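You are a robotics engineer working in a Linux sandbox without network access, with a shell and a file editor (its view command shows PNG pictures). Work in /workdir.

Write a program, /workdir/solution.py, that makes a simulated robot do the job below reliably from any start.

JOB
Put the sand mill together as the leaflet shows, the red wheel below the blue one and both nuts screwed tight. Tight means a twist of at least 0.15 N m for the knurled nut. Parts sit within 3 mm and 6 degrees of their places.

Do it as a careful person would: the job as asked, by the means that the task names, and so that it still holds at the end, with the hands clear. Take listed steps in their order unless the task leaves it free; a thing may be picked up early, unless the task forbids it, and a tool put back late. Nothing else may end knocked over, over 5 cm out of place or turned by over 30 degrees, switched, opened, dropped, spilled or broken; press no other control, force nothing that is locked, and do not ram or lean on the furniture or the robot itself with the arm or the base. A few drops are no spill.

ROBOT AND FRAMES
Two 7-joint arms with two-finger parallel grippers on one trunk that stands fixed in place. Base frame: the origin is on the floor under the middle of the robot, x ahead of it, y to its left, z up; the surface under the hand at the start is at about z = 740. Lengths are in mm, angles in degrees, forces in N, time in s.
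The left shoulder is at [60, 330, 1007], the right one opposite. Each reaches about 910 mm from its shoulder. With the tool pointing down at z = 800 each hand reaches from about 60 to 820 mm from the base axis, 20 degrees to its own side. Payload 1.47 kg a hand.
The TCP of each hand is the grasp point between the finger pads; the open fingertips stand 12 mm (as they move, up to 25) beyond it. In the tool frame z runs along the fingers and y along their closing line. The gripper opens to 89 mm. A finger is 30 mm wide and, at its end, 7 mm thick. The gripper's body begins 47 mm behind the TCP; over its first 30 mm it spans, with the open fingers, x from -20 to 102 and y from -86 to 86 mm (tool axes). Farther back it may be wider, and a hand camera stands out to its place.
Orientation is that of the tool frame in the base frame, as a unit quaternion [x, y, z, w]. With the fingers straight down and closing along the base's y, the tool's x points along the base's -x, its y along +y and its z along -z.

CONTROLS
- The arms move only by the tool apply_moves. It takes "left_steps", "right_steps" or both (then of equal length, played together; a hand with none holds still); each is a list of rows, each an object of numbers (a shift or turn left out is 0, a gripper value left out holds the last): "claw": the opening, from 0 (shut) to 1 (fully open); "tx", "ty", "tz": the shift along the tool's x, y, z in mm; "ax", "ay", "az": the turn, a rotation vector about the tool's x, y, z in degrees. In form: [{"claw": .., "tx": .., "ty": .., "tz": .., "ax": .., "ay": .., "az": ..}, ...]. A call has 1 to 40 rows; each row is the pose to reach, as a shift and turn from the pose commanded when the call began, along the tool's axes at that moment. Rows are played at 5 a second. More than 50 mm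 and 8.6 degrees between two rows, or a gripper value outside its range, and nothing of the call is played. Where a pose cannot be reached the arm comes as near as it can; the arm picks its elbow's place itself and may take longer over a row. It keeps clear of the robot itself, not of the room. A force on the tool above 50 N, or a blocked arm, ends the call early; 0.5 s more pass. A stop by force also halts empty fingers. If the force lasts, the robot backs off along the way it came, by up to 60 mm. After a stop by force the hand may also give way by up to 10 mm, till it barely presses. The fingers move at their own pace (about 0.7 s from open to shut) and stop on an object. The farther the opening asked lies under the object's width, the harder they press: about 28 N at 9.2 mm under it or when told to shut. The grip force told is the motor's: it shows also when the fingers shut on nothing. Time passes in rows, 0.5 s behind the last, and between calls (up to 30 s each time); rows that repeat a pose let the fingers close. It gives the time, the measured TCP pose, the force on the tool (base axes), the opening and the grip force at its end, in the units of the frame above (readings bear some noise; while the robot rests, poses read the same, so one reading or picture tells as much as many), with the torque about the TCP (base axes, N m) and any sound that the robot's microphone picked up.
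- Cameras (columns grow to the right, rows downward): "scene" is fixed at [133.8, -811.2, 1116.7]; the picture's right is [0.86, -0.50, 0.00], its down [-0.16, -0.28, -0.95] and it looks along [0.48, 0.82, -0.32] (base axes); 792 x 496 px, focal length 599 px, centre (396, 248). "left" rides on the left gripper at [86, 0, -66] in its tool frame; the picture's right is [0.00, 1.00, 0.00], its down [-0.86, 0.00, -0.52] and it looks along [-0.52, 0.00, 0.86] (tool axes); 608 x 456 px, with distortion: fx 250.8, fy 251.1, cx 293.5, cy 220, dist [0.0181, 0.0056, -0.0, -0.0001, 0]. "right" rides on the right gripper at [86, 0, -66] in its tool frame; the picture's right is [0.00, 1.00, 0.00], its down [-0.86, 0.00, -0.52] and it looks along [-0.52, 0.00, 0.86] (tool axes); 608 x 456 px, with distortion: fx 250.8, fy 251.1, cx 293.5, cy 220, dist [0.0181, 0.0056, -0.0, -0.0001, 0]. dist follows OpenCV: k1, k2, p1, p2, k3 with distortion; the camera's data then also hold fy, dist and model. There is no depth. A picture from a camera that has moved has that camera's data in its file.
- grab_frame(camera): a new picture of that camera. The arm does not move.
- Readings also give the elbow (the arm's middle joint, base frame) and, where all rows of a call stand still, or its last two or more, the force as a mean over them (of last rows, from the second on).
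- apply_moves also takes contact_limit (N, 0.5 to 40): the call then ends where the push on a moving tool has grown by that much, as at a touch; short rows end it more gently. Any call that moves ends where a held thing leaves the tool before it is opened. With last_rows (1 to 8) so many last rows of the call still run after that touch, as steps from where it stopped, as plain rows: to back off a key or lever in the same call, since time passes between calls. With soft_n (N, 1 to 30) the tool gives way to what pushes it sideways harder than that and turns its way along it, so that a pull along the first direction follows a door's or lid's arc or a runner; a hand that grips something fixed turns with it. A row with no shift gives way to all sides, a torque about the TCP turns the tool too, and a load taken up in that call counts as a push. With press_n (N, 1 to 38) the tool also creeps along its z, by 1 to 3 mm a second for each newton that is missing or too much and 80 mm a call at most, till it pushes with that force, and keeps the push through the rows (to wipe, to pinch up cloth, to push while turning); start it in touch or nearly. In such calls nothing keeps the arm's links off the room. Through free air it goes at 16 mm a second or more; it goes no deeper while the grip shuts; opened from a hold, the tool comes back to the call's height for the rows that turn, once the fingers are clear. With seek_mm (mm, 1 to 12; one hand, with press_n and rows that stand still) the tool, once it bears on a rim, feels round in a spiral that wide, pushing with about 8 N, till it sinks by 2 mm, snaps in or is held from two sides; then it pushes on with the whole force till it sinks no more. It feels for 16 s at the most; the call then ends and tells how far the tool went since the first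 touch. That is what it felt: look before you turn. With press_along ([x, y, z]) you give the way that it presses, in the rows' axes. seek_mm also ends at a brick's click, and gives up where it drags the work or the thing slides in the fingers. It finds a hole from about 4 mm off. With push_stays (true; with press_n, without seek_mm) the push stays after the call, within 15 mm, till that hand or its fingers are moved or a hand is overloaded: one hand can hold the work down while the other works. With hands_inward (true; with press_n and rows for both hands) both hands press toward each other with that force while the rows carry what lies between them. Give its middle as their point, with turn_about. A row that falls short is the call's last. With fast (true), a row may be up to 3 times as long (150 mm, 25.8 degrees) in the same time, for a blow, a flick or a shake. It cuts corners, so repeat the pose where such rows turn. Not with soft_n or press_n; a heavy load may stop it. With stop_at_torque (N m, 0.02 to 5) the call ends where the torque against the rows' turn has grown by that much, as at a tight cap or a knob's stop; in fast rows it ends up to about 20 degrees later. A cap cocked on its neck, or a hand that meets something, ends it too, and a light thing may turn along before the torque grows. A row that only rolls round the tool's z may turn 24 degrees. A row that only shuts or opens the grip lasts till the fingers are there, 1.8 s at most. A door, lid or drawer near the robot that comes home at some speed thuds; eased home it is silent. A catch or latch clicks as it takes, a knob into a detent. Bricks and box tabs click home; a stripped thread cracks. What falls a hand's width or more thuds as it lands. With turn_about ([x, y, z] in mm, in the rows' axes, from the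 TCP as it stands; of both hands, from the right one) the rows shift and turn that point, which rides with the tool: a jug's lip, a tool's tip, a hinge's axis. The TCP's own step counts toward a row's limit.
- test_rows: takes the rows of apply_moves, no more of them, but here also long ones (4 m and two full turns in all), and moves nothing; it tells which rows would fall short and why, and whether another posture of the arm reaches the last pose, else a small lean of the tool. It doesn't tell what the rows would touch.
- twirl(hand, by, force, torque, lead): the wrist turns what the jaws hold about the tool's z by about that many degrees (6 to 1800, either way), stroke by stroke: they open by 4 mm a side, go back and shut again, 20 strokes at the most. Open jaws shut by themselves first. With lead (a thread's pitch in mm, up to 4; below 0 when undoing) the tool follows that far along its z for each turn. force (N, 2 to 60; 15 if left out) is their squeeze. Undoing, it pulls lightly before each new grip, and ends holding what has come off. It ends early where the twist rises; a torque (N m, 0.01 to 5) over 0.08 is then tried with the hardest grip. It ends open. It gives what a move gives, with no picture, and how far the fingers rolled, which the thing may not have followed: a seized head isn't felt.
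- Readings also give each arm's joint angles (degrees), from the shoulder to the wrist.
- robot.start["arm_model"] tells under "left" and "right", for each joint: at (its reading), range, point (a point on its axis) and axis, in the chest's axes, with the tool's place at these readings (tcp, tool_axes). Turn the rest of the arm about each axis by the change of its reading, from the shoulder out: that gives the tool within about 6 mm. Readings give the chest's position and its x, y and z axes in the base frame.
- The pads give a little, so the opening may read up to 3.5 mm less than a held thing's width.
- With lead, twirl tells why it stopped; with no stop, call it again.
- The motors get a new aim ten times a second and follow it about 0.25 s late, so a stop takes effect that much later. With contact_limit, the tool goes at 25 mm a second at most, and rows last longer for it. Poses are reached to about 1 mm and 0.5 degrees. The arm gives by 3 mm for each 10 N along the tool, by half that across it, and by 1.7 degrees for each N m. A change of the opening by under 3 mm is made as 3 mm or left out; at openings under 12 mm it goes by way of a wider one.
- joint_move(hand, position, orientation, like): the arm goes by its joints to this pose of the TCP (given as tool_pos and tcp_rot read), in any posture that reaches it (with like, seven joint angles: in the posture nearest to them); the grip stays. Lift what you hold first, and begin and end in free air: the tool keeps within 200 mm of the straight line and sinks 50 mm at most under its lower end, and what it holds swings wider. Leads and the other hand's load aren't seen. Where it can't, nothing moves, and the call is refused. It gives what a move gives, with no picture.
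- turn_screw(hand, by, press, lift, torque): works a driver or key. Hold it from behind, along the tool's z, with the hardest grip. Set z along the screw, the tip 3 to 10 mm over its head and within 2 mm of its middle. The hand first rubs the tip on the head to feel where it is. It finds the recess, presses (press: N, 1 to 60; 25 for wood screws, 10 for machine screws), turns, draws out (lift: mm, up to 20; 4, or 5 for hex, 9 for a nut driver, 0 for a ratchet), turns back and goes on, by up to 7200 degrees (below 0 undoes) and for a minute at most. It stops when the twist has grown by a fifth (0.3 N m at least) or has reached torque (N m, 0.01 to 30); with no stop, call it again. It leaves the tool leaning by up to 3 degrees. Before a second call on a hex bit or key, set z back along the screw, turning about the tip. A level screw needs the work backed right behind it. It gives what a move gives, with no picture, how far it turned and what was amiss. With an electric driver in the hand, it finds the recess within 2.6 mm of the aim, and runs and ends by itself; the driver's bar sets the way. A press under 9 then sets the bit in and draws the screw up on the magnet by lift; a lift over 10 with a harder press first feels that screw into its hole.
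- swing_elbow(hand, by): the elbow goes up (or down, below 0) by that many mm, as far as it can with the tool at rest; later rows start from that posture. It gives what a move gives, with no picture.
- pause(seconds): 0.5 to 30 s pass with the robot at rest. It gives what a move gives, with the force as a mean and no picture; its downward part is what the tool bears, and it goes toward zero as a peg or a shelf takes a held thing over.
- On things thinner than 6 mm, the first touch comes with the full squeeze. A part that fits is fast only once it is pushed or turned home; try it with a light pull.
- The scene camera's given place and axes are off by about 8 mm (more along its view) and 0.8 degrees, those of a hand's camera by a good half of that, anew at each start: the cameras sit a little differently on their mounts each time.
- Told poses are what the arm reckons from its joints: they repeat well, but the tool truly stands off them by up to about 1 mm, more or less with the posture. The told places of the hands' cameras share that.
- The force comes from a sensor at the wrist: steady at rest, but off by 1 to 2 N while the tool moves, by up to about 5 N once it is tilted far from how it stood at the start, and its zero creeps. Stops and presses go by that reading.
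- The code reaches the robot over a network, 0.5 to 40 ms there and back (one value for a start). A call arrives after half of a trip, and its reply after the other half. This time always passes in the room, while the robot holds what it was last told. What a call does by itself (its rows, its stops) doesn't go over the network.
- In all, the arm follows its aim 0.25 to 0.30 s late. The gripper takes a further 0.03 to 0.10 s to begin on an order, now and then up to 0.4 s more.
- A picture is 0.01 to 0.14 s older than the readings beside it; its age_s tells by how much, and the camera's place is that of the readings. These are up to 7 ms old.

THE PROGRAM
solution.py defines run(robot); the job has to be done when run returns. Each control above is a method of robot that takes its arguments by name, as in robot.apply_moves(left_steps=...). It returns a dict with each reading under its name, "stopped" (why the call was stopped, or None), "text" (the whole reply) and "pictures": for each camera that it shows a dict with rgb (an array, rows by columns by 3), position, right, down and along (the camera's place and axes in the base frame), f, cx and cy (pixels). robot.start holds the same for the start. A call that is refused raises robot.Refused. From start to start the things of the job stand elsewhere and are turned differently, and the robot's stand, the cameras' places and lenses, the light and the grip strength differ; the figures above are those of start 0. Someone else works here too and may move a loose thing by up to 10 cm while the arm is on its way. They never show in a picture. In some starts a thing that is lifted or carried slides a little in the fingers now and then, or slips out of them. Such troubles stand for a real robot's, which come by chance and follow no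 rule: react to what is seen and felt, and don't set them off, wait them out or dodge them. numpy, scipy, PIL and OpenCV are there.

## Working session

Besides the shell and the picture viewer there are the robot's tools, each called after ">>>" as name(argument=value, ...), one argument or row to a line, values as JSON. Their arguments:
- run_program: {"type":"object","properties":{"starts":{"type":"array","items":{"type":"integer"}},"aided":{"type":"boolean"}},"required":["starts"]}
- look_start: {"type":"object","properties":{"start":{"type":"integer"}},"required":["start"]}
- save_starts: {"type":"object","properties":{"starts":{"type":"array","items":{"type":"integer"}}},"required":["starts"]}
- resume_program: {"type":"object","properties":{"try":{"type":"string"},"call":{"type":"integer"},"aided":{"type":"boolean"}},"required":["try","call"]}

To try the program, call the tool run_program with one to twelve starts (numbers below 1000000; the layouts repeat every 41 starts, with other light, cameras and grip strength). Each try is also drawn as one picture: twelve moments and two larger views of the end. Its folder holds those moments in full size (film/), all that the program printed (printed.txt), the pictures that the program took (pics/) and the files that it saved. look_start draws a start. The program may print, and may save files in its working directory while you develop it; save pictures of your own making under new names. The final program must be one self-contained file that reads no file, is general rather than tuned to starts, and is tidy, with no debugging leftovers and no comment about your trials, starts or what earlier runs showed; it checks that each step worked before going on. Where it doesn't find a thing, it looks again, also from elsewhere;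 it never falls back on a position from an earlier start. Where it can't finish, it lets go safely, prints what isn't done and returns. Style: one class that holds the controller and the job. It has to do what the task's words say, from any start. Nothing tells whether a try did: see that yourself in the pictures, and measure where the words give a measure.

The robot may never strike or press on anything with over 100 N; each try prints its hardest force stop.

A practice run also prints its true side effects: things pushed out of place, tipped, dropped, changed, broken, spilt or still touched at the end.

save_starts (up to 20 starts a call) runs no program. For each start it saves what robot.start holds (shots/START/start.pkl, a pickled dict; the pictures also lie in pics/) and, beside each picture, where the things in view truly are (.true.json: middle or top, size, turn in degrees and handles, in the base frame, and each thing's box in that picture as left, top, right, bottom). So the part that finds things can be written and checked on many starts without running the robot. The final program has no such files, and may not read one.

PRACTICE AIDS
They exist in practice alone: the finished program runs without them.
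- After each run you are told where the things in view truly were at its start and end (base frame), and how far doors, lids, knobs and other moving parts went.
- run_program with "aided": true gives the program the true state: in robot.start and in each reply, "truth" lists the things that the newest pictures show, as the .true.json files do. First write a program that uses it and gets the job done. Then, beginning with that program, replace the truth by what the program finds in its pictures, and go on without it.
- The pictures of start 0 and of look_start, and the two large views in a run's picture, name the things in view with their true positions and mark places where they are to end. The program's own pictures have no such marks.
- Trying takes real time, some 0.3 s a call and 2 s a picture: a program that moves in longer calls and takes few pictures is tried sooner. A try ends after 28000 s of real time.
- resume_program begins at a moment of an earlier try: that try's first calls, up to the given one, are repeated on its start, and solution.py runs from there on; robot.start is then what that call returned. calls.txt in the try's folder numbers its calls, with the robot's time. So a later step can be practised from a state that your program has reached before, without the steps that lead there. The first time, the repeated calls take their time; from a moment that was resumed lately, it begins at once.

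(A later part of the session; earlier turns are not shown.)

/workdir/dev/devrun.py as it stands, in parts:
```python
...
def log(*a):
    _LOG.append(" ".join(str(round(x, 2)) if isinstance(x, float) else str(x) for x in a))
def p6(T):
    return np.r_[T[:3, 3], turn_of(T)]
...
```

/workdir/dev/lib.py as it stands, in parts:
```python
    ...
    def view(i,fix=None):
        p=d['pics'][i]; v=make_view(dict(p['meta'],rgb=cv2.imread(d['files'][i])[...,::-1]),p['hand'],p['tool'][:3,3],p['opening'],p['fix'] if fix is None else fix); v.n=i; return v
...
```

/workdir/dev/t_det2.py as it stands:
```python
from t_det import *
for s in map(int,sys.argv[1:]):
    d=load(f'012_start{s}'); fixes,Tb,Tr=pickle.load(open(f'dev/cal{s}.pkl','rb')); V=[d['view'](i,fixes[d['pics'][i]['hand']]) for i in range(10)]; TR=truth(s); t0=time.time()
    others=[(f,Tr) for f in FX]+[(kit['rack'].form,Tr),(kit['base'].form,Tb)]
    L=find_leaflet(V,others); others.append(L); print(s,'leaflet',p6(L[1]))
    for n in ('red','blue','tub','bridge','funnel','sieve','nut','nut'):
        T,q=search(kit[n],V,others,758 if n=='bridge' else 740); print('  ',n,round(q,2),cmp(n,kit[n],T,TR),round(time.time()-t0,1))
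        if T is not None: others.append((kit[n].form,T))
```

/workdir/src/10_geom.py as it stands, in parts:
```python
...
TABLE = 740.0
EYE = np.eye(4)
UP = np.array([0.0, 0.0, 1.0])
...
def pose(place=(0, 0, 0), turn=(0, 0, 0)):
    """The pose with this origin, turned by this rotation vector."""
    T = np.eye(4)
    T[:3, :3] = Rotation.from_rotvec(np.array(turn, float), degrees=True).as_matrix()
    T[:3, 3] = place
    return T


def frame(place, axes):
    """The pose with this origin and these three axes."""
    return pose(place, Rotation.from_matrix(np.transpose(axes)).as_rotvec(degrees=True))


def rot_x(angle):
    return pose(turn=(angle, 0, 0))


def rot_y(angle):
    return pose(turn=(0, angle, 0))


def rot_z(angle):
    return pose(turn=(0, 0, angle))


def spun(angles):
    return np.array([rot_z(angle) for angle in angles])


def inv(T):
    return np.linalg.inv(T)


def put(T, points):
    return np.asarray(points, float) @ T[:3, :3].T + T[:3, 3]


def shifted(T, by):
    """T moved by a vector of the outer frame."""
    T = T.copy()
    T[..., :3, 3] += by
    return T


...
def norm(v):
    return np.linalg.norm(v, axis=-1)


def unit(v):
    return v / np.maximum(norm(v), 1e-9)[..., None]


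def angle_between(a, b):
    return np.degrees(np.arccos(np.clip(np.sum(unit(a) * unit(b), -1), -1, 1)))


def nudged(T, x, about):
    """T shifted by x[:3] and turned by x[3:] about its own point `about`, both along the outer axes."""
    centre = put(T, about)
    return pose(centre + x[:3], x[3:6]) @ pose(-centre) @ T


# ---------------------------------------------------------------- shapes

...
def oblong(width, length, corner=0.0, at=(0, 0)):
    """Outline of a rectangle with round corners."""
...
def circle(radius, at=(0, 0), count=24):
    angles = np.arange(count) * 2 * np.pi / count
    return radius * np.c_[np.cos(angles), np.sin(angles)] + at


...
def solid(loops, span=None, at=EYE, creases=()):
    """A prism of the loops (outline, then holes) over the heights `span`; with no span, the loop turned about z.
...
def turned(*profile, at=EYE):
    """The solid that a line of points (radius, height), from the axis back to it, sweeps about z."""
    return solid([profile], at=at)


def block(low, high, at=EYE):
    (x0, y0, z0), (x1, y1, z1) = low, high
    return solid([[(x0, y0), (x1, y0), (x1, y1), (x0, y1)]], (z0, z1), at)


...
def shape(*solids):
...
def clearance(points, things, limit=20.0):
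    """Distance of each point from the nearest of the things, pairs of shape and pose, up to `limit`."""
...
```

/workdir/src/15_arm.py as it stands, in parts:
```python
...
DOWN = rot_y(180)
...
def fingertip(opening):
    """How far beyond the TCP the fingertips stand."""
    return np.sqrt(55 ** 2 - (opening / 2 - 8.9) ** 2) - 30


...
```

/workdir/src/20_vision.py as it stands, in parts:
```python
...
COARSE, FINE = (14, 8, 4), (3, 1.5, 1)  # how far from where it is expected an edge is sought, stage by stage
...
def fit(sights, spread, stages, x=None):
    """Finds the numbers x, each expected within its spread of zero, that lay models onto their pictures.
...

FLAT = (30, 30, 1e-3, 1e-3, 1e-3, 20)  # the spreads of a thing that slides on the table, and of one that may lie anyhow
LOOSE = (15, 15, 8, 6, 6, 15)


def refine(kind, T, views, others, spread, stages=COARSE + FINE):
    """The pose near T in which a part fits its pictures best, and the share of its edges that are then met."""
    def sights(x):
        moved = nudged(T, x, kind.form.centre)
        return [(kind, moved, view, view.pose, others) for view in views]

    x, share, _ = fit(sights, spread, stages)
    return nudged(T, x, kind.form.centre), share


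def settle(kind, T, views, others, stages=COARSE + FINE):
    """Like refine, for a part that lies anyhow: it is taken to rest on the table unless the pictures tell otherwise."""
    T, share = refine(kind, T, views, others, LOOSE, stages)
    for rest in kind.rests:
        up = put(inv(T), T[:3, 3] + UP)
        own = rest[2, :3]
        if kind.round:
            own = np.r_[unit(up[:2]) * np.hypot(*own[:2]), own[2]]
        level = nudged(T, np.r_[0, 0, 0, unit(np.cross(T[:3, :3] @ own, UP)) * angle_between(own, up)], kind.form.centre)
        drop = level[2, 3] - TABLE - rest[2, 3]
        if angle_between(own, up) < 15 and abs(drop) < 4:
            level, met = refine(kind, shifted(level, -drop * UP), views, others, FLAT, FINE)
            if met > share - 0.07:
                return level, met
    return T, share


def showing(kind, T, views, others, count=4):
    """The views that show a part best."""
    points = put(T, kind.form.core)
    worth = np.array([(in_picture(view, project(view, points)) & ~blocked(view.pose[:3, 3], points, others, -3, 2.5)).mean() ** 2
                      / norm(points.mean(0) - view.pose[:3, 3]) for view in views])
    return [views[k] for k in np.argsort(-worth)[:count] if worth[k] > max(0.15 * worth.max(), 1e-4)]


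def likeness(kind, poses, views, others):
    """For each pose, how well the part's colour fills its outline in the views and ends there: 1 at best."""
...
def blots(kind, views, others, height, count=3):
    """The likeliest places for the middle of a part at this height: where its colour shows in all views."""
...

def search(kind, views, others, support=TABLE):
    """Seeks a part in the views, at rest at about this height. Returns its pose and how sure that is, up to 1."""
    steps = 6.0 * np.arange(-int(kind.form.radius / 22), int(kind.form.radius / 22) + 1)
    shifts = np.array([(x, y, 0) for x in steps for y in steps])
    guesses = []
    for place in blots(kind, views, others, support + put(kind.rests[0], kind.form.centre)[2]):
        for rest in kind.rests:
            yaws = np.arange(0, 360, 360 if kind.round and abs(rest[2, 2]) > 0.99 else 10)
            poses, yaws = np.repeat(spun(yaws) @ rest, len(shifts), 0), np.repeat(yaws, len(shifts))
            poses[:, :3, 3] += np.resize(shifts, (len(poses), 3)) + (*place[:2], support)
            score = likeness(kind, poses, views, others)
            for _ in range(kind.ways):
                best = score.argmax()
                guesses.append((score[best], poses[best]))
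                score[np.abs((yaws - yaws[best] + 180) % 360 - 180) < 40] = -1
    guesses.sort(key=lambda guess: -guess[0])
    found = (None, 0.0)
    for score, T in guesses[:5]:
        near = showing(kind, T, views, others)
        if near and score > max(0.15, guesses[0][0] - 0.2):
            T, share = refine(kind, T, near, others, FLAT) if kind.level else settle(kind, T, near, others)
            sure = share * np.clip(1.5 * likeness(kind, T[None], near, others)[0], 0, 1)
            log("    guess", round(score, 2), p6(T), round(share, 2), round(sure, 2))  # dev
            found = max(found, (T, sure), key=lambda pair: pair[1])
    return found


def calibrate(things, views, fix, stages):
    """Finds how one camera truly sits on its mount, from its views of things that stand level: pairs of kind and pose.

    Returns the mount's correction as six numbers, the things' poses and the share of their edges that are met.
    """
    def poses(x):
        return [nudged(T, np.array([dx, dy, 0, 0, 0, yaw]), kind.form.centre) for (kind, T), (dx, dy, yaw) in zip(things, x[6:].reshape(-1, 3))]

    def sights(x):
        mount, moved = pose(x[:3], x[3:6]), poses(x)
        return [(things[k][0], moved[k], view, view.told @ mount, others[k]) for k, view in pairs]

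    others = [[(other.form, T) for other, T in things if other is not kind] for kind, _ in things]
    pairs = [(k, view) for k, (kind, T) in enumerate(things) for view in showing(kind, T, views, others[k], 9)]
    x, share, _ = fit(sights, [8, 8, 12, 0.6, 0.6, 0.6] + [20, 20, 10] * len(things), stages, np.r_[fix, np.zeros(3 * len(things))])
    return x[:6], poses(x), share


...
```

```bash
cd /workdir && python - <<'E'
s=open('/workdir/src/10_geom.py').read()
a=s.index('def nudged'); b=s.index('# ---------------------------------------------------------------- shapes')
s=s[:a]+'''def nudged(T, x, pivot):
    """T shifted by x[:3] along the axes of the frame `pivot` and turned by x[3:] about them."""
    return pivot @ pose(x[:3], x[3:]) @ inv(pivot) @ T


def backed(T, by):
    """A tool's pose drawn back along its fingers."""
    return T @ pose((0, 0, -by))


'''+s[b:]
open('/workdir/src/10_geom.py','w').write(s)

s=open('/workdir/src/20_vision.py').read()
a=s.index('FLAT = '); b=s.index('def showing')
s=s[:a]+'''FLAT = (30, 30, 1e-3, 1e-3, 1e-3, 20)  # the spreads of a thing that slides on the table,
LOOSE = (15, 15, 8, 6, 6, 15)  # of one that may lie anyhow,
GRIPPED = (3, 1, 3, 0.6, 4, 0.6)  # of one between the pads, in the tool's axes,
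SEATED = (0.7, 0.7, 0.3, 0.6, 0.6, 0.6)  # and of one that has some play in its seat


def middle_of(kind, T):
    return put(T, kind.form.centre)


def refine(kind, T, views, others, spread, stages=COARSE + FINE, pivot=None):
    """The pose near T in which a part fits its pictures best, and the share of its edges that are then met."""
    pivot = pose(middle_of(kind, T)) if pivot is None else pivot

    def sights(x):
        moved = nudged(T, x, pivot)
        return [(kind, moved, view, view.pose, others) for view in views]

    x, share, _ = fit(sights, spread, stages)
    return nudged(T, x, pivot), share


def settle(kind, T, views, others):
    """Like refine, for a part that lies anyhow: it is taken to rest on the table unless the pictures tell otherwise."""
    T, share = refine(kind, T, views, others, LOOSE)
    up = T[2, :3]
    for rest in kind.rests:
        own = np.r_[unit(up[:2]) * norm(rest[2, :2]), rest[2, 2]] if kind.round else rest[2, :3]
        tilt = angle_between(own, up)
        level = nudged(T, np.r_[0, 0, 0, unit(np.cross(T[:3, :3] @ own, UP)) * tilt], pose(middle_of(kind, T)))
        drop = level[2, 3] - TABLE - rest[2, 3]
        if tilt < 15 and abs(drop) < 4:
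            level, met = refine(kind, shifted(level, -drop * UP), views, others, FLAT, FINE)
            if met > share - 0.07:
                return level, met
    return T, share


def footing(kind, T, others):
    """How well a pose rests on something, neither in the air nor sunk into it: 1 at best."""
    points = put(T, kind.form.edges[::3, :3])
    gap = np.minimum(clearance(points, others), points[:, 2] - TABLE).min()
    return np.clip(1.2 - abs(gap) / 8, 0.5, 1)


'''+s[b:]
a=s.index('def search('); b=s.index('def calibrate(')
s=s[:a]+'''def sureness(kind, T, share, views, others):
    return share * np.clip(1.5 * likeness(kind, T[None], views, others)[0], 0, 1)


def search(kind, views, others, support=TABLE):
    """Seeks a part in the views, at rest at about this height. Returns its pose and how sure that is, up to 1."""
    steps = 6.0 * np.arange(-int(kind.form.radius / 22), int(kind.form.radius / 22) + 1)
    shifts = np.array([(x, y, 0) for x in steps for y in steps])
    guesses = []
    for place in blots(kind, views, others, support + middle_of(kind, kind.rests[0])[2]):
        for rest in kind.rests:
            yaws = np.arange(0, kind.period, 360 if kind.round and abs(rest[2, 2]) > 0.99 else 10)
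            poses, yaws = np.repeat(spun(yaws) @ rest, len(shifts), 0), np.repeat(yaws, len(shifts))
            poses[:, :3, 3] += np.resize(shifts, (len(poses), 3)) + (*place[:2], support)
            score = likeness(kind, poses, views, others)
            for _ in range(kind.ways):
                best = score.argmax()
                guesses.append((score[best], poses[best], 1.0 if rest is kind.rests[0] else 0.85))
                score[np.abs((yaws - yaws[best] + kind.period / 2) % kind.period - kind.period / 2) < 35] = -1
    guesses.sort(key=lambda guess: -guess[0])
    found = (None, 0.0)
    for score, T, usual in guesses[:6]:
        near = showing(kind, T, views, others)
        if near and score > max(0.15, guesses[0][0] - 0.25):
            T, share = refine(kind, T, near, others, FLAT) if kind.level else settle(kind, T, near, others)
            sure = usual * footing(kind, T, others) * sureness(kind, T, share, near, others)
            log("    guess", round(score, 2), p6(T), round(share, 2), round(sure, 2))  # dev
            found = max(found, (T, sure), key=lambda pair: pair[1])
    return found


'''+s[b:]
s=s.replace("return [nudged(T, np.array([dx, dy, 0, 0, 0, yaw]), kind.form.centre) for (kind, T), (dx, dy, yaw) in zip(things, x[6:].reshape(-1, 3))]",
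"return [T @ pose((dx, dy, 0), (0, 0, yaw)) for (_, T), (dx, dy, yaw) in zip(things, x[6:].reshape(-1, 3))]")
open('/workdir/src/20_vision.py','w').write(s)
E
cat > src/30_parts.py <<'E'
# ---------------------------------------------------------------- the kit

RACK_SLOTS = (rot_z(-90), pose((0, 70, 0)) @ rot_z(-90))

STEPS = (  # in the leaflet's order: the kind of part, its seat in the mill's frame, the kinds that bear it
    ("tub", pose((0, -10.5, -5)), ()),
    ("side", pose((-41.5, -0.5, 0)), ()),
    ("side", pose((41.5, -0.5, 0)), ()),
    ("red", pose((0, -30, 62)) @ rot_y(90), ("side",)),
    ("blue", pose((0, 13, 122)) @ rot_y(90), ("side",)),
    ("bridge", pose((0, 17.5, 165)), ("side",)),
    ("nut", pose((-41.5, 36.5, 175)), ("bridge",)),
    ("nut", pose((41.5, 36.5, 175)), ("bridge",)),
    ("funnel", pose((0, 2.5, 161)), ("bridge",)),
    ("sieve", pose((0, 2.5, 214)), ("funnel",)))


def make_kind(colours, solids, rests=(EYE,), holds=(), twins=(EYE,), entry=0.0, period=360, ways=1, level=False):
    """A kind of part.

    It `rests` on the table in these ways, most often in the first; `holds` are grips on it; `twins` turn it into
    itself; it goes `entry` deep into its seat. Its outline repeats after `period`, and may be mistaken in so many
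    `ways`. A `level` part always stands upright.
    """
    form = shape(*solids)
    rests = [shifted(rest, -put(rest, form.centre) * (1, 1, 0) - UP * put(rest, form.edges[:, :3])[:, 2].min()) for rest in rests]
    return Record(colours=colours, form=form, rests=rests, holds=list(holds), twins=np.array(twins), entry=entry,
                  period=period, ways=ways, level=level, round=solids[0].span is None)


def pinches(at, width, leans, flips=(0,), cost=0.0):
    """Grips across the y axis of the frame `at`, leaning about it, in which the pads reach down to its origin."""
    holds = []
    for lean in leans:
        inset = np.clip(lean * 8 / 30, -8, 8)
        rise = 7 * np.cos(np.radians(lean)) + (15 - abs(inset)) * abs(np.sin(np.radians(lean)))
        tool = at @ pose((0, 0, rise)) @ rot_y(lean) @ pose((-inset, 0, fingertip(width) - 7)) @ DOWN
        holds += [Record(tool=tool @ rot_z(flip), width=width, cost=cost) for flip in flips]
    return holds


def side_solids(at=EYE):
    def slot(y, top, bottom):
        return [(y + 7.5, top), (y + 3.5, top - 8), (y + 3.5, bottom), (y - 3.5, bottom), (y - 3.5, top - 8), (y - 7.5, top)]

    def tenon(front, rear):
        return [(front, 0), (front, -13), (front + 2, -15), (rear - 2, -15), (rear, -13), (rear, 0)]

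    outline = ([(-53.5, 0)] + tenon(-42, -26) + tenon(8, 44) + [(53.5, 0), (53.5, 165)] + slot(13.5, 165, 119)
               + [(-11.5, 165), (-11.5, 80)] + slot(-29.5, 80, 59) + [(-53.5, 80)])
    return [solid([outline], (-6, 6), at @ rot_z(90) @ rot_x(90), creases=(0, 1)),
            turned((0, 165), (3, 165), (3, 185), (2, 186), (0, 186), at=at @ pose((0, 37, 0)))]


def make_kit():
    """The kinds of parts by name, and under "rack" both sides as they stand in it."""
    def height(z):
        return pose((0, 0, z))

    slots = [oblong(12.2, length, at=(x, y)) for x in (-41.5, 41.5) for y, length in ((25.5, 36.2), (-34.5, 16.2))]
    holes = [circle(3.4, (-41.5, 19), 16), circle(3.4, (41.5, 19), 16), circle(9.2, (0, -15))]
    half_wheel = [(0, 52), (3, 52), (3, 34.5), (4.4, 34.5), (8, 31), (8, 16), (27.8, 16), (27.8, 13.5), (26, 13.5)]
    painted, any_yaw, both = ("teal", "wood", "yellow", "orange"), spun(range(0, 360, 15)), (0, 180)
    slight, steep = (0, -10, 10, -20, 20, -32, 32), (-45, 45, -60, 60)
    kit = {
        "base": make_kind(
            ("wood",), [solid([oblong(150, 155, 12.5), oblong(55.4, 55.4, at=(0, -10.5))] + slots, (-22, 0), creases=(1,)),
                        block((-52, -50, -22), (52, 50, -16)), block((-29, -40, -22), (29, 19, -5))], period=90, level=True),
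        "rack": make_kind(painted, side_solids(RACK_SLOTS[0]) + side_solids(RACK_SLOTS[1]), ways=3, level=True),
        "side": make_kind(
            painted, side_solids(), (rot_y(90), rot_y(-90)),
            pinches(pose((0, 18, 138)) @ rot_z(90), 12, slight, both), entry=15, ways=2),
        "tub": make_kind(
            ("green",), [solid([oblong(54, 54, 5.5), oblong(49, 49, 3)], (0, 30), creases=(1,)), solid([oblong(52, 52, 4.5)], (0, 2.5))],
            (EYE, rot_y(90), rot_y(180)), pinches(height(10), 54, slight + steep), spun(range(0, 360, 90)), entry=5),
        "bridge": make_kind(
            ("orange",), [solid([oblong(110, 58, 7.3)] + holes, (0, 10), creases=(0, 1))], (EYE,),
            pinches(height(-3), 58, slight, both) + pinches(height(1.8), 58, slight, both, 1.0), entry=21, ways=2),
        "nut": make_kind(
            ("black",), [turned((0, 0), (7.2, 0), (7.2, 3), (12.6, 3), (12.6, 13), (0, 13))], (EYE, rot_y(90), rot_y(180)),
            pinches(height(2), 25, slight), any_yaw, entry=11),
        "funnel": make_kind(
            ("yellow",), [turned((0, 0), (7.1, 0), (8.6, 2), (8.6, 14), (13.8, 14), (13.8, 18), (10.6, 18), (27.4, 48),
                                 (27.4, 62), (24.6, 62), (24.6, 49), (0, 14))],
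            (EYE, rot_y(69), rot_y(180)), pinches(height(44), 55, slight + steep), any_yaw, entry=14),
        "sieve": make_kind(
            ("purple",), [turned((0, 0), (22.8, 0), (24.4, 9), (29, 9), (29, 21), (26, 21), (21, 3), (0, 3))], (EYE, rot_y(180)),
            pinches(height(10), 58, slight), any_yaw, entry=9)}
    rolls = spun(range(0, 360, 5))
    for colour, entry in (("red", 21), ("blue", 46)):
        kit[colour] = make_kind(
            (colour,), [turned(*half_wheel, *[(r, -z) for r, z in half_wheel[::-1]])], (rot_y(90),),
            pinches(frame((10.5, 0, 0), [(0, 1, 0), (0, 0, 1), (1, 0, 0)]), 32, (0,)), np.r_[rolls, rolls @ rot_x(180)],
            entry=entry, period=180, ways=3)
    paint = np.array([(0, y, z) for y in (-46, -20, -4, 24, 47) for z in (32, 58, 85, 112, 142) if y > -10 or z < 60])
    kit["side"].form.core = paint
    kit["rack"].form.core = np.vstack([put(slot, paint) for slot in RACK_SLOTS])
    kit["rack"].rests = [pose((0, -35, 22))]
    return kit


def make_fixtures():
    """The rack, the wheels' cradle and the bridge's stand, in the frame of the rack."""
    return [shape(block((-74, -38, -22), (85, 110, -16)), block((-62, -22, -22), (58, 92, -0.5))),
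            shape(block((-260, -16, -22), (-100, 104, -16)), block((-250, 0, -22), (-110, 8, 23)), block((-250, 82, -22), (-110, 90, 23))),
            shape(block((-112, -570, -22), (-32, -345, -16)), block((-94, -557, -22), (-50, -513, 0)),
                  block((-107, -440, -22), (-37, -430, -4.5)), block((-107, -370, -22), (-37, -360, -4.5)))]


E
python - <<'E'
s=open('/workdir/src/20_vision.py').read()
s=s.replace('''    points = put(T, kind.form.edges[::3, :3])
    gap = np.minimum(clearance(points, others), points[:, 2] - TABLE).min()
    return np.clip(1.2 - abs(gap) / 8, 0.5, 1)
''','''    points = put(T, kind.form.edges[::3, :3])
    gap = min(max(clearance(points, others).min(), 0), points[:, 2].min() - TABLE)
    return 1.0 if kind.level else np.clip(1.2 - abs(gap) / 8, 0.5, 1)
''').replace("neither in the air nor sunk into it","neither in the air nor sunk into the table")
open('/workdir/src/20_vision.py','w').write(s)
E
(python dev/t_det2.py 0 1 2 3 8 9 > /tmp/a.txt & python dev/t_det2.py 22 24 25 34 35 36 > /tmp/b.txt; wait); cat /tmp/a.txt /tmp/b.txt | awk '/leaflet/{printf "\n%s:",$1;next}{printf " %s %s %s %s|",$1,$2,$(NF-2),$(NF-1)}' | sed 's/dy0.0 //g; s/tilt/t/g'
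```

```text
0: red 0.89 dy-0.5 t90| blue 0.89 dy0.4 t90| tub 0.7 dy0.3 t0| bridge 0.92 dy0.1 t0| funnel 0.66 t1| sieve 0.51 t5| nut 1.0 t0| nut 1.0 t0|
1: red 0.81 dy0.3 t90| blue 0.87 dy1.2 t90| tub 0.77 dy-0.4 t0| bridge 0.86 dy-0.4 t0| funnel 0.7 t69| sieve 0.54 t3| nut 1.0 t0| nut 1.0 t0|
2: red 0.84 dy-0.4 t90| blue 0.74 dy0.2 t90| tub 0.66 dy0.9 t0| bridge 0.83 dy0.5 t1| funnel 0.57 t0| sieve 0.76 t0| nut 0.91 t0| nut 0.88 t0|
3: red 0.87 dy-0.1 t90| blue 0.9 dy0.3 t90| tub 0.79 dy0.2 t0| bridge 0.85 dy0.2 t12| funnel 0.61 t0| sieve 0.69 t0| nut 1.0 t0| nut 1.0 t0|
8: red 0.88 dy0.6 t90| blue 0.48 dy-1.8 t99| tub 0.75 dy-0.5 t0| bridge 0.92 dy-0.1 t1| funnel 0.66 t0| sieve 0.44 t6| nut 1.0 t0| nut 1.0 t0|
9: red 0.79 dy-0.0 t91| blue 0.8 dy-0.3 t92| tub 0.73 dy-0.3 t0| bridge 0.91 dy-0.6 t11| funnel 0.74 t1| sieve 0.5 t7| nut 1.0 t0| nut 1.0 t0|
22: red 0.86 dy-0.4 t90| blue 0.85 dy0.3 t90| tub 0.74 dy-0.1 t0| bridge 0.87 t1| funnel 0.6 t1| sieve 0.49 t4| nut 1.0 t0| nut 0.99 t0|
24: red 0.84 dy0.9 t90| blue 0.8 dy-0.2 t90| tub 0.74 dy-0.2 t0| bridge 0.87 dy0.6 t0| funnel 0.81 t0| sieve 0.67 t0| nut 0.98 t0| nut 0.97 t0|
25: red 0.86 dy0.1 t90| blue 0.84 dy-0.0 t90| tub 0.78 dy-0.3 t0| bridge 0.89 dy0.2 t0| funnel 0.73 t0| sieve 0.64 t3| nut 1.0 t0| nut 1.0 t0|
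34: red 0.89 t90| blue 0.82 dy-0.9 t90| tub 0.8 dy-0.3 t0| bridge 0.86 dy0.3 t0| funnel 0.83 t69| sieve 0.53 t175| nut 1.0 t0| nut 0.96 t0|
35: red 0.8 dy-0.6 t73| blue 0.88 t90| tub 0.81 dy0.1 t0| bridge 0.92 dy0.6 t0| funnel 0.68 t0| sieve 0.76 t0| nut 1.0 t0| nut 1.0 t0|
36: red 0.84 dy0.3 t90| blue 0.83 dy1.0 t90| tub 0.74 dy0.2 t0| bridge 0.92 dy0.5 t0| funnel 0.66 t0| sieve 0.48 t173| nut 1.0 t0| nut 0.84 t180|
```

```bash
cd /workdir && ls && cat build.sh && cat src/10_geom.py src/15_arm.py
```

```text
build.sh
dev
pics
runs
shots
solution.py
src
start0
tools_truth.py
v
#!/bin/bash
# build.sh [final] : concatenates src into solution.py; "final" strips the lines marked "# dev"
cd /workdir
if [ "$1" = final ]; then cat src/*.py | grep -v '# dev$' > solution.py
else cat src/*.py dev/devrun.py $1 > solution.py; fi
python -c "import ast;ast.parse(open('/workdir/solution.py').read())" && wc -l solution.py
"""Puts the sand mill together as its leaflet shows.

Lengths are in mm and angles in degrees. A pose is a 4 x 4 matrix. The mill's own frame has its origin
in the middle of the base's top, x along the axles, y from the low end of the sides to the tall one.
"""
from functools import lru_cache
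from itertools import combinations
from types import SimpleNamespace as Record

import cv2
import numpy as np
from scipy.ndimage import gaussian_filter1d
from scipy.sparse.csgraph import dijkstra
from scipy.spatial.transform import Rotation

HANDS = ("left", "right")
TABLE = 740.0
EYE = np.eye(4)
UP = np.array([0.0, 0.0, 1.0])


# ---------------------------------------------------------------- poses

def pose(place=(0, 0, 0), turn=(0, 0, 0)):
    """The pose with this origin, turned by this rotation vector."""
    T = np.eye(4)
    T[:3, :3] = Rotation.from_rotvec(np.array(turn, float), degrees=True).as_matrix()
    T[:3, 3] = place
    return T


def frame(place, axes):
    """The pose with this origin and these three axes."""
    return pose(place, Rotation.from_matrix(np.transpose(axes)).as_rotvec(degrees=True))


def rot_x(angle):
    return pose(turn=(angle, 0, 0))


def rot_y(angle):
    return pose(turn=(0, angle, 0))


def rot_z(angle):
    return pose(turn=(0, 0, angle))


def spun(angles):
    return np.array([rot_z(angle) for angle in angles])


def inv(T):
    return np.linalg.inv(T)


def put(T, points):
    return np.asarray(points, float) @ T[:3, :3].T + T[:3, 3]


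def shifted(T, by):
    """T moved by a vector of the outer frame."""
    T = T.copy()
    T[..., :3, 3] += by
    return T


def turn_of(T):
    return Rotation.from_matrix(T[..., :3, :3]).as_rotvec(degrees=True)


def yaw_of(T):
    return np.degrees(np.arctan2(T[1, 0], T[0, 0]))


def norm(v):
    return np.linalg.norm(v, axis=-1)


def unit(v):
    return v / np.maximum(norm(v), 1e-9)[..., None]


def angle_between(a, b):
    return np.degrees(np.arccos(np.clip(np.sum(unit(a) * unit(b), -1), -1, 1)))


def nudged(T, x, pivot):
    """T shifted by x[:3] along the axes of the frame `pivot` and turned by x[3:] about them."""
    return pivot @ pose(x[:3], x[3:]) @ inv(pivot) @ T


def backed(T, by):
    """A tool's pose drawn back along its fingers."""
    return T @ pose((0, 0, -by))


# ---------------------------------------------------------------- shapes

GRAIN = 0.25
FIELD_RIM = 25.0


def oblong(width, length, corner=0.0, at=(0, 0)):
    """Outline of a rectangle with round corners."""
    arc = np.radians(np.linspace(0, 90, 7) if corner else [0.0])
    points = [np.c_[sx * (width / 2 - corner) + corner * np.cos(arc + k * np.pi / 2),
                    sy * (length / 2 - corner) + corner * np.sin(arc + k * np.pi / 2)]
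              for k, (sx, sy) in enumerate(((1, 1), (-1, 1), (-1, -1), (1, -1)))]
    return np.vstack(points) + at


def circle(radius, at=(0, 0), count=24):
    angles = np.arange(count) * 2 * np.pi / count
    return radius * np.c_[np.cos(angles), np.sin(angles)] + at


def edge_samples(a, b, left, right, crease):
    """Points along the edges a-b: place, direction, normals of the two faces, length, whether it is a drawn crease."""
    length = norm(b - a)
    count = np.maximum(1, np.round(length / 2.5)).astype(int) * (length > 1e-6)
    k = np.repeat(np.arange(len(a)), count)
    share = (np.arange(len(k)) - np.repeat(np.cumsum(count) - count, count) + 0.5) / count[k]
    left, right = np.broadcast_to(left, a.shape), np.broadcast_to(right, a.shape)
    return np.c_[a[k] + (b - a)[k] * share[:, None], unit(b - a)[k], left[k], right[k],
                 length[k] / count[k], np.full(len(k), crease)]


def solid(loops, span=None, at=EYE, creases=()):
    """A prism of the loops (outline, then holes) over the heights `span`; with no span, the loop turned about z.

    `creases` names the prism's ends (0, 1) whose edges show in a picture wherever they are in sight.
    """
    edges = []
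    loops = [np.array(loop, float) for loop in loops]
    for index, loop in enumerate(loops):
        if (cv2.contourArea(loop.astype(np.float32), True) > 0) != (index == 0):
            loop = loop[::-1]
        ahead = np.roll(loop, -1, 0)
        out = unit((ahead - loop)[:, ::-1] * [1, -1])
        if span:
            lift = lambda flat, z: np.c_[flat, np.full(len(flat), z)]
            for end, z in enumerate(span):
                edges.append(edge_samples(lift(loop, z), lift(ahead, z), lift(out, 0), UP * (2 * end - 1), end in creases))
            edges.append(edge_samples(lift(loop, span[0]), lift(loop, span[1]), lift(out, 0), lift(np.roll(out, 1, 0), 0), False))
        else:
            step = 2 * np.pi / (48 if loop[:, 0].max() > 10 else 20)
            spin = lambda flat, a: np.c_[flat[:, 0] * np.cos(a), flat[:, 0] * np.sin(a), flat[:, 1]]
            off_axis = (loop[:, 0] + ahead[:, 0]) > 0
            for a in np.arange(0, 2 * np.pi - 1e-6, step):
                edges.append(edge_samples(spin(loop, a), spin(loop, a + step), spin(out, a + step / 2),
                                          spin(np.roll(out, 1, 0), a + step / 2), False))
                edges.append(edge_samples(spin(loop[off_axis], a), spin(ahead[off_axis], a), spin(out[off_axis], a - step / 2),
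                                          spin(out[off_axis], a + step / 2), False))
    edges = np.vstack(edges)
    edges[:, :3] = put(at, edges[:, :3])
    edges[:, 3:12] = (edges[:, 3:12].reshape(-1, 3) @ at[:3, :3].T).reshape(-1, 9)
    if not span:
        loops.append(loops[0] * [-1, 1])
    corner = np.vstack(loops).min(0) - FIELD_RIM
    grain = max(GRAIN, np.ptp(np.vstack(loops), axis=0).max() / 800)
    inside = np.zeros(((np.vstack(loops).max(0) + FIELD_RIM - corner) / grain).astype(int)[::-1], np.uint8)
    for index, loop in enumerate(loops):
        cv2.fillPoly(inside, [np.round((loop - corner) / grain * 16).astype(np.int32)], int(index == 0 or not span), shift=4)
    field = grain * (cv2.distanceTransform(1 - inside, cv2.DIST_L2, 5) - cv2.distanceTransform(inside, cv2.DIST_L2, 5) + inside)
    return Record(edges=edges, back=inv(at), span=span, field=field, corner=corner, grain=grain)


def turned(*profile, at=EYE):
    """The solid that a line of points (radius, height), from the axis back to it, sweeps about z."""
    return solid([profile], at=at)


def block(low, high, at=EYE):
    (x0, y0, z0), (x1, y1, z1) = low, high
    return solid([[(x0, y0), (x1, y0), (x1, y1), (x0, y1)]], (z0, z1), at)


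def thinned(points, spacing):
    return points[np.unique(np.round(points / spacing), axis=0, return_index=True)[1]]


def shape(*solids):
    edges = np.vstack([s.edges for s in solids])
    centre = (edges[:, :3].min(0) + edges[:, :3].max(0)) / 2
    radius = norm(edges[:, :3] - centre).max()
    core = np.vstack([0.8 * s.edges[:, :3] + 0.2 * s.edges[:, :3].mean(0) for s in solids])
    return Record(solids=solids, edges=edges, centre=centre, radius=radius,
                  cloud=thinned(edges[:, :3], 6), core=thinned(core, radius / 4))


def distance(form, points):
    """Signed distance from points of its own frame to a shape."""
    nearest = np.full(points.shape[:-1], np.inf)
    for s in form.solids:
        p = put(s.back, points)
        flat = p[..., :2] if s.span else np.stack([np.hypot(p[..., 0], p[..., 1]), p[..., 2]], -1)
        cell = (flat - s.corner) / s.grain
        kept = np.clip(cell, 0, np.array(s.field.shape[::-1]) - 1)
        index = (kept + 0.5).astype(int)
        d = s.field[index[..., 1], index[..., 0]] + np.abs(cell - kept).max(-1) * s.grain
        if s.span:
            h = np.maximum(s.span[0] - p[..., 2], p[..., 2] - s.span[1])
            d = np.where((d > 0) & (h > 0), np.hypot(d, h), np.maximum(d, h))
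        nearest = np.minimum(nearest, d)
    return nearest


def clearance(points, things, limit=20.0):
    """Distance of each point from the nearest of the things, pairs of shape and pose, up to `limit`."""
    nearest = np.full(len(points), limit)
    for form, T in things:
        near = norm(points - put(T, form.centre)) < form.radius + limit
        if near.any():
            nearest[near] = np.minimum(nearest[near], distance(form, put(inv(T), points[near])))
    return nearest


def blocked(eye, points, things, beyond=0.0, step=1.2):
    """Whether the sight line to each point, carried on by `beyond`, runs through one of the things."""
    hit = np.zeros(len(points), bool)
    way, far = unit(points - eye), norm(points - eye) + beyond
    for form, T in things:
        centre = put(T, form.centre) - eye
        middle = way @ centre
        half = np.sqrt(np.maximum(form.radius ** 2 - centre @ centre + middle ** 2, 0))
        depth, end = np.maximum(middle - half, 25), np.minimum(middle + half, far)
        back = inv(T)
        live = np.flatnonzero((depth < end) & ~hit)
        while len(live):
            d = distance(form, put(back, eye + way[live] * depth[live, None]))
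            hit[live[d < -0.1]] = True
            depth[live] += np.maximum(d, step)
            live = live[(d >= -0.1) & (depth[live] < end[live])]
    return hit


# ---------------------------------------------------------------- the arms

FULLY_OPEN = 88.8
DOWN = rot_y(180)
MOUNT = pose((86.4, 0, -66.2)) @ rot_y(-31.14) @ rot_z(90)  # a hand's camera in its tool frame


def make_arm(start, hand):
    model = start["arm_model"][hand]
    chest = frame(start["chest position"], start["chest axes"])
    points, axes = put(chest, model["point"]), unit(np.array(model["axis"]) @ chest[:3, :3].T)
    twists = np.zeros((7, 4, 4))
    twists[:, :3, :3] = np.cross(np.eye(3), axes[:, None])
    twists[:, :3, 3] = np.cross(points, axes)
    arm = Record(at=np.array(model["at"]), limits=np.array(model["range"]).T, points=points, axes=axes, twists=twists,
                 tool=chest @ frame(model["tcp"], model["tool_axes"]), side=np.sign(points[0, 1]))
    joints = forward(arm, np.outer(np.arange(180.0), np.arange(7) == 3))[1]
    arm.span = norm(joints[:, 4] - points[0]).max()
    return arm


def forward(arm, q):
    """For rows of joint angles: the tool's poses, and a point and the direction of each joint's axis."""
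    angles = np.radians(q - arm.at)[..., None, None]
    T, points, axes = np.broadcast_to(EYE, (len(q), 4, 4)), [], []
    for k, twist in enumerate(arm.twists):
        axes.append(T[:, :3, :3] @ arm.axes[k])
        points.append(T[:, :3, :3] @ arm.points[k] + T[:, :3, 3])
        T = T @ (EYE + np.sin(angles[:, k]) * twist + (1 - np.cos(angles[:, k])) * (twist @ twist))
    return T @ arm.tool, np.stack(points, 1), np.stack(axes, 1)


def inverse(arm, goals):
    """Joint angles, with the elbow upright, for tool poses, and how strained each is (infinite if out of reach)."""
    place, way = goals[:, :3, 3], goals[:, :3, 2]
    out = place - 220 * way - arm.points[0]
    q = np.tile([0.0, 20, 0, 100, 0, 70, 0], (len(goals), 1))
    q[:, 0] = np.degrees(np.arctan2(out[:, 1], out[:, 0])) * arm.axes[0, 2]
    free = [0, 1, 3, 4, 5]
    live = np.flatnonzero(norm(out) < arm.span + 110)
    for _ in range(30):
        T, points, axes = forward(arm, q[live])
        miss = np.c_[(place[live] - T[:, :3, 3]) / 300, way[live] - T[:, :3, 2]]
        slopes = np.concatenate([np.cross(axes, T[:, None, :3, 3] - points) / 300, np.cross(axes, T[:, None, :3, 2])], 2)[:, free]
        step = np.linalg.solve(slopes @ slopes.transpose(0, 2, 1) + 1e-3 * np.eye(5), slopes @ miss[..., None])[..., 0]
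        size = np.abs(step).max(1, initial=1e-9)
        q[live[:, None], free] += np.degrees(step) * np.minimum(1, 0.4 / size)[:, None]
        q[live] = np.clip(q[live], arm.limits[0] + 4, arm.limits[1] - 4)
        live = live[size > 3e-4]
    T, points, axes = forward(arm, q)
    q[:, 6] = np.degrees(np.arctan2(np.sum(np.cross(T[:, :3, 0], goals[:, :3, 0]) * axes[:, 6], 1),
                                    np.sum(T[:, :3, 0] * goals[:, :3, 0], 1)))
    slack = arm.span - norm(points[:, 4] - arm.points[0])
    reached = (norm(place - T[:, :3, 3]) + 300 * norm(way - T[:, :3, 2]) < 1) & (slack > 8) & (np.abs(q[:, 6]) < 168)
    strain = sum(np.maximum(excess, 0) ** 2 for excess in (
        1 - slack / 45, (np.abs(q[:, 6]) - 145) / 25, (np.abs(q[:, 4]) - 60) / 60, (25 - q[:, 5]) / 15, (35 - q[:, 3]) / 20))
    return q, np.where(reached & (q[:, 5] > 8), strain, np.inf)


def fingertip(opening):
    """How far beyond the TCP the fingertips stand."""
    return np.sqrt(55 ** 2 - (opening / 2 - 8.9) ** 2) - 30


def beads(xs, line, radius, spacing):
    """Balls (x, y, z, radius) along a line of points (y, z), once for each x."""
    line = np.array(line, float)
    points = np.vstack([np.linspace(a, b, int(np.ceil(norm(b - a) / spacing)) + 1) for a, b in zip(line, line[1:])])
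    return np.array([(x, y, z, radius) for x in xs for y, z in points])


@lru_cache
def gripper(opening):
    """Balls that cover the gripper with its camera and wrist, in the tool frame; the pads come first."""
    y, tip = opening / 2, fingertip(opening)
    knuckle = np.array([y + 26, tip - 61])
    link = knuckle - (35, -91)
    bulge = knuckle - 0.17 * link + 0.28 * link[::-1] * (1, -1)
    finger = [beads(np.linspace(-11.5, 11.5, 5), [(y + 3.5, tip - 3.5), (y + 3.5, tip - 14)], 3.5, 5.5),
              beads(np.linspace(-9.5, 9.5, 4), [(y + 6, tip - 20), (y + 6, tip - 33)], 6, 7),
              beads((-8, 0, 8), [(y + 10, tip - 45), (20, -76)], 8, 11),
              beads((-6, 6), [(y + 10, tip - 45), knuckle, bulge, (35, -91)], 10, 12)]
    both = [np.vstack([balls, balls * (1, -1, 1, 1)]) for balls in finger]
    body = [beads((-9, 5, 19), [(-36, -60), (36, -60)], 14, 15), beads((-6, 12), [(-30, -80), (30, -80)], 22, 20),
            beads((0,), [(-18, -105), (18, -105), (18, -135), (-18, -135)], 36, 20), beads((-38,), [(0, -96), (0, -110)], 21, 14),
            beads((0,), [(0, -160), (0, -260)], 46, 25), [(93, 0, -77, 22), (72, 0, -97, 14), (52, 0, -112, 14)]]
    return np.vstack(both + body)


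def placed(balls, poses):
    """The middles of balls of a frame, at each of that frame's poses."""
    return balls[:, :3] @ poses[:, :3, :3].transpose(0, 2, 1) + poses[:, None, :3, 3]


def line(a, b, reach=30.0, swing=7.0):
    """Poses from a (left out) to b, evenly and no farther apart than that."""
    turn = turn_of(inv(a) @ b)
    count = int(max(norm(b[:3, 3] - a[:3, 3]) / reach, norm(turn) / swing)) + 1
    shares = np.arange(1, count + 1) / count
    return np.array([shifted(a @ pose(turn=share * turn), share * (b - a)[:3, 3]) for share in shares])


def sweep(arm, a, b):
    """Poses that the tool passes, some 15 mm apart, as the joints go evenly from a to b."""
    corners = placed(np.array([(0, 0, 180), (100, 0, -70)]), forward(arm, np.linspace(a, b, 9))[0])
    return forward(arm, np.linspace(a, b, int(8 * norm(np.diff(corners, axis=0)).max() / 15) + 2))[0]
```

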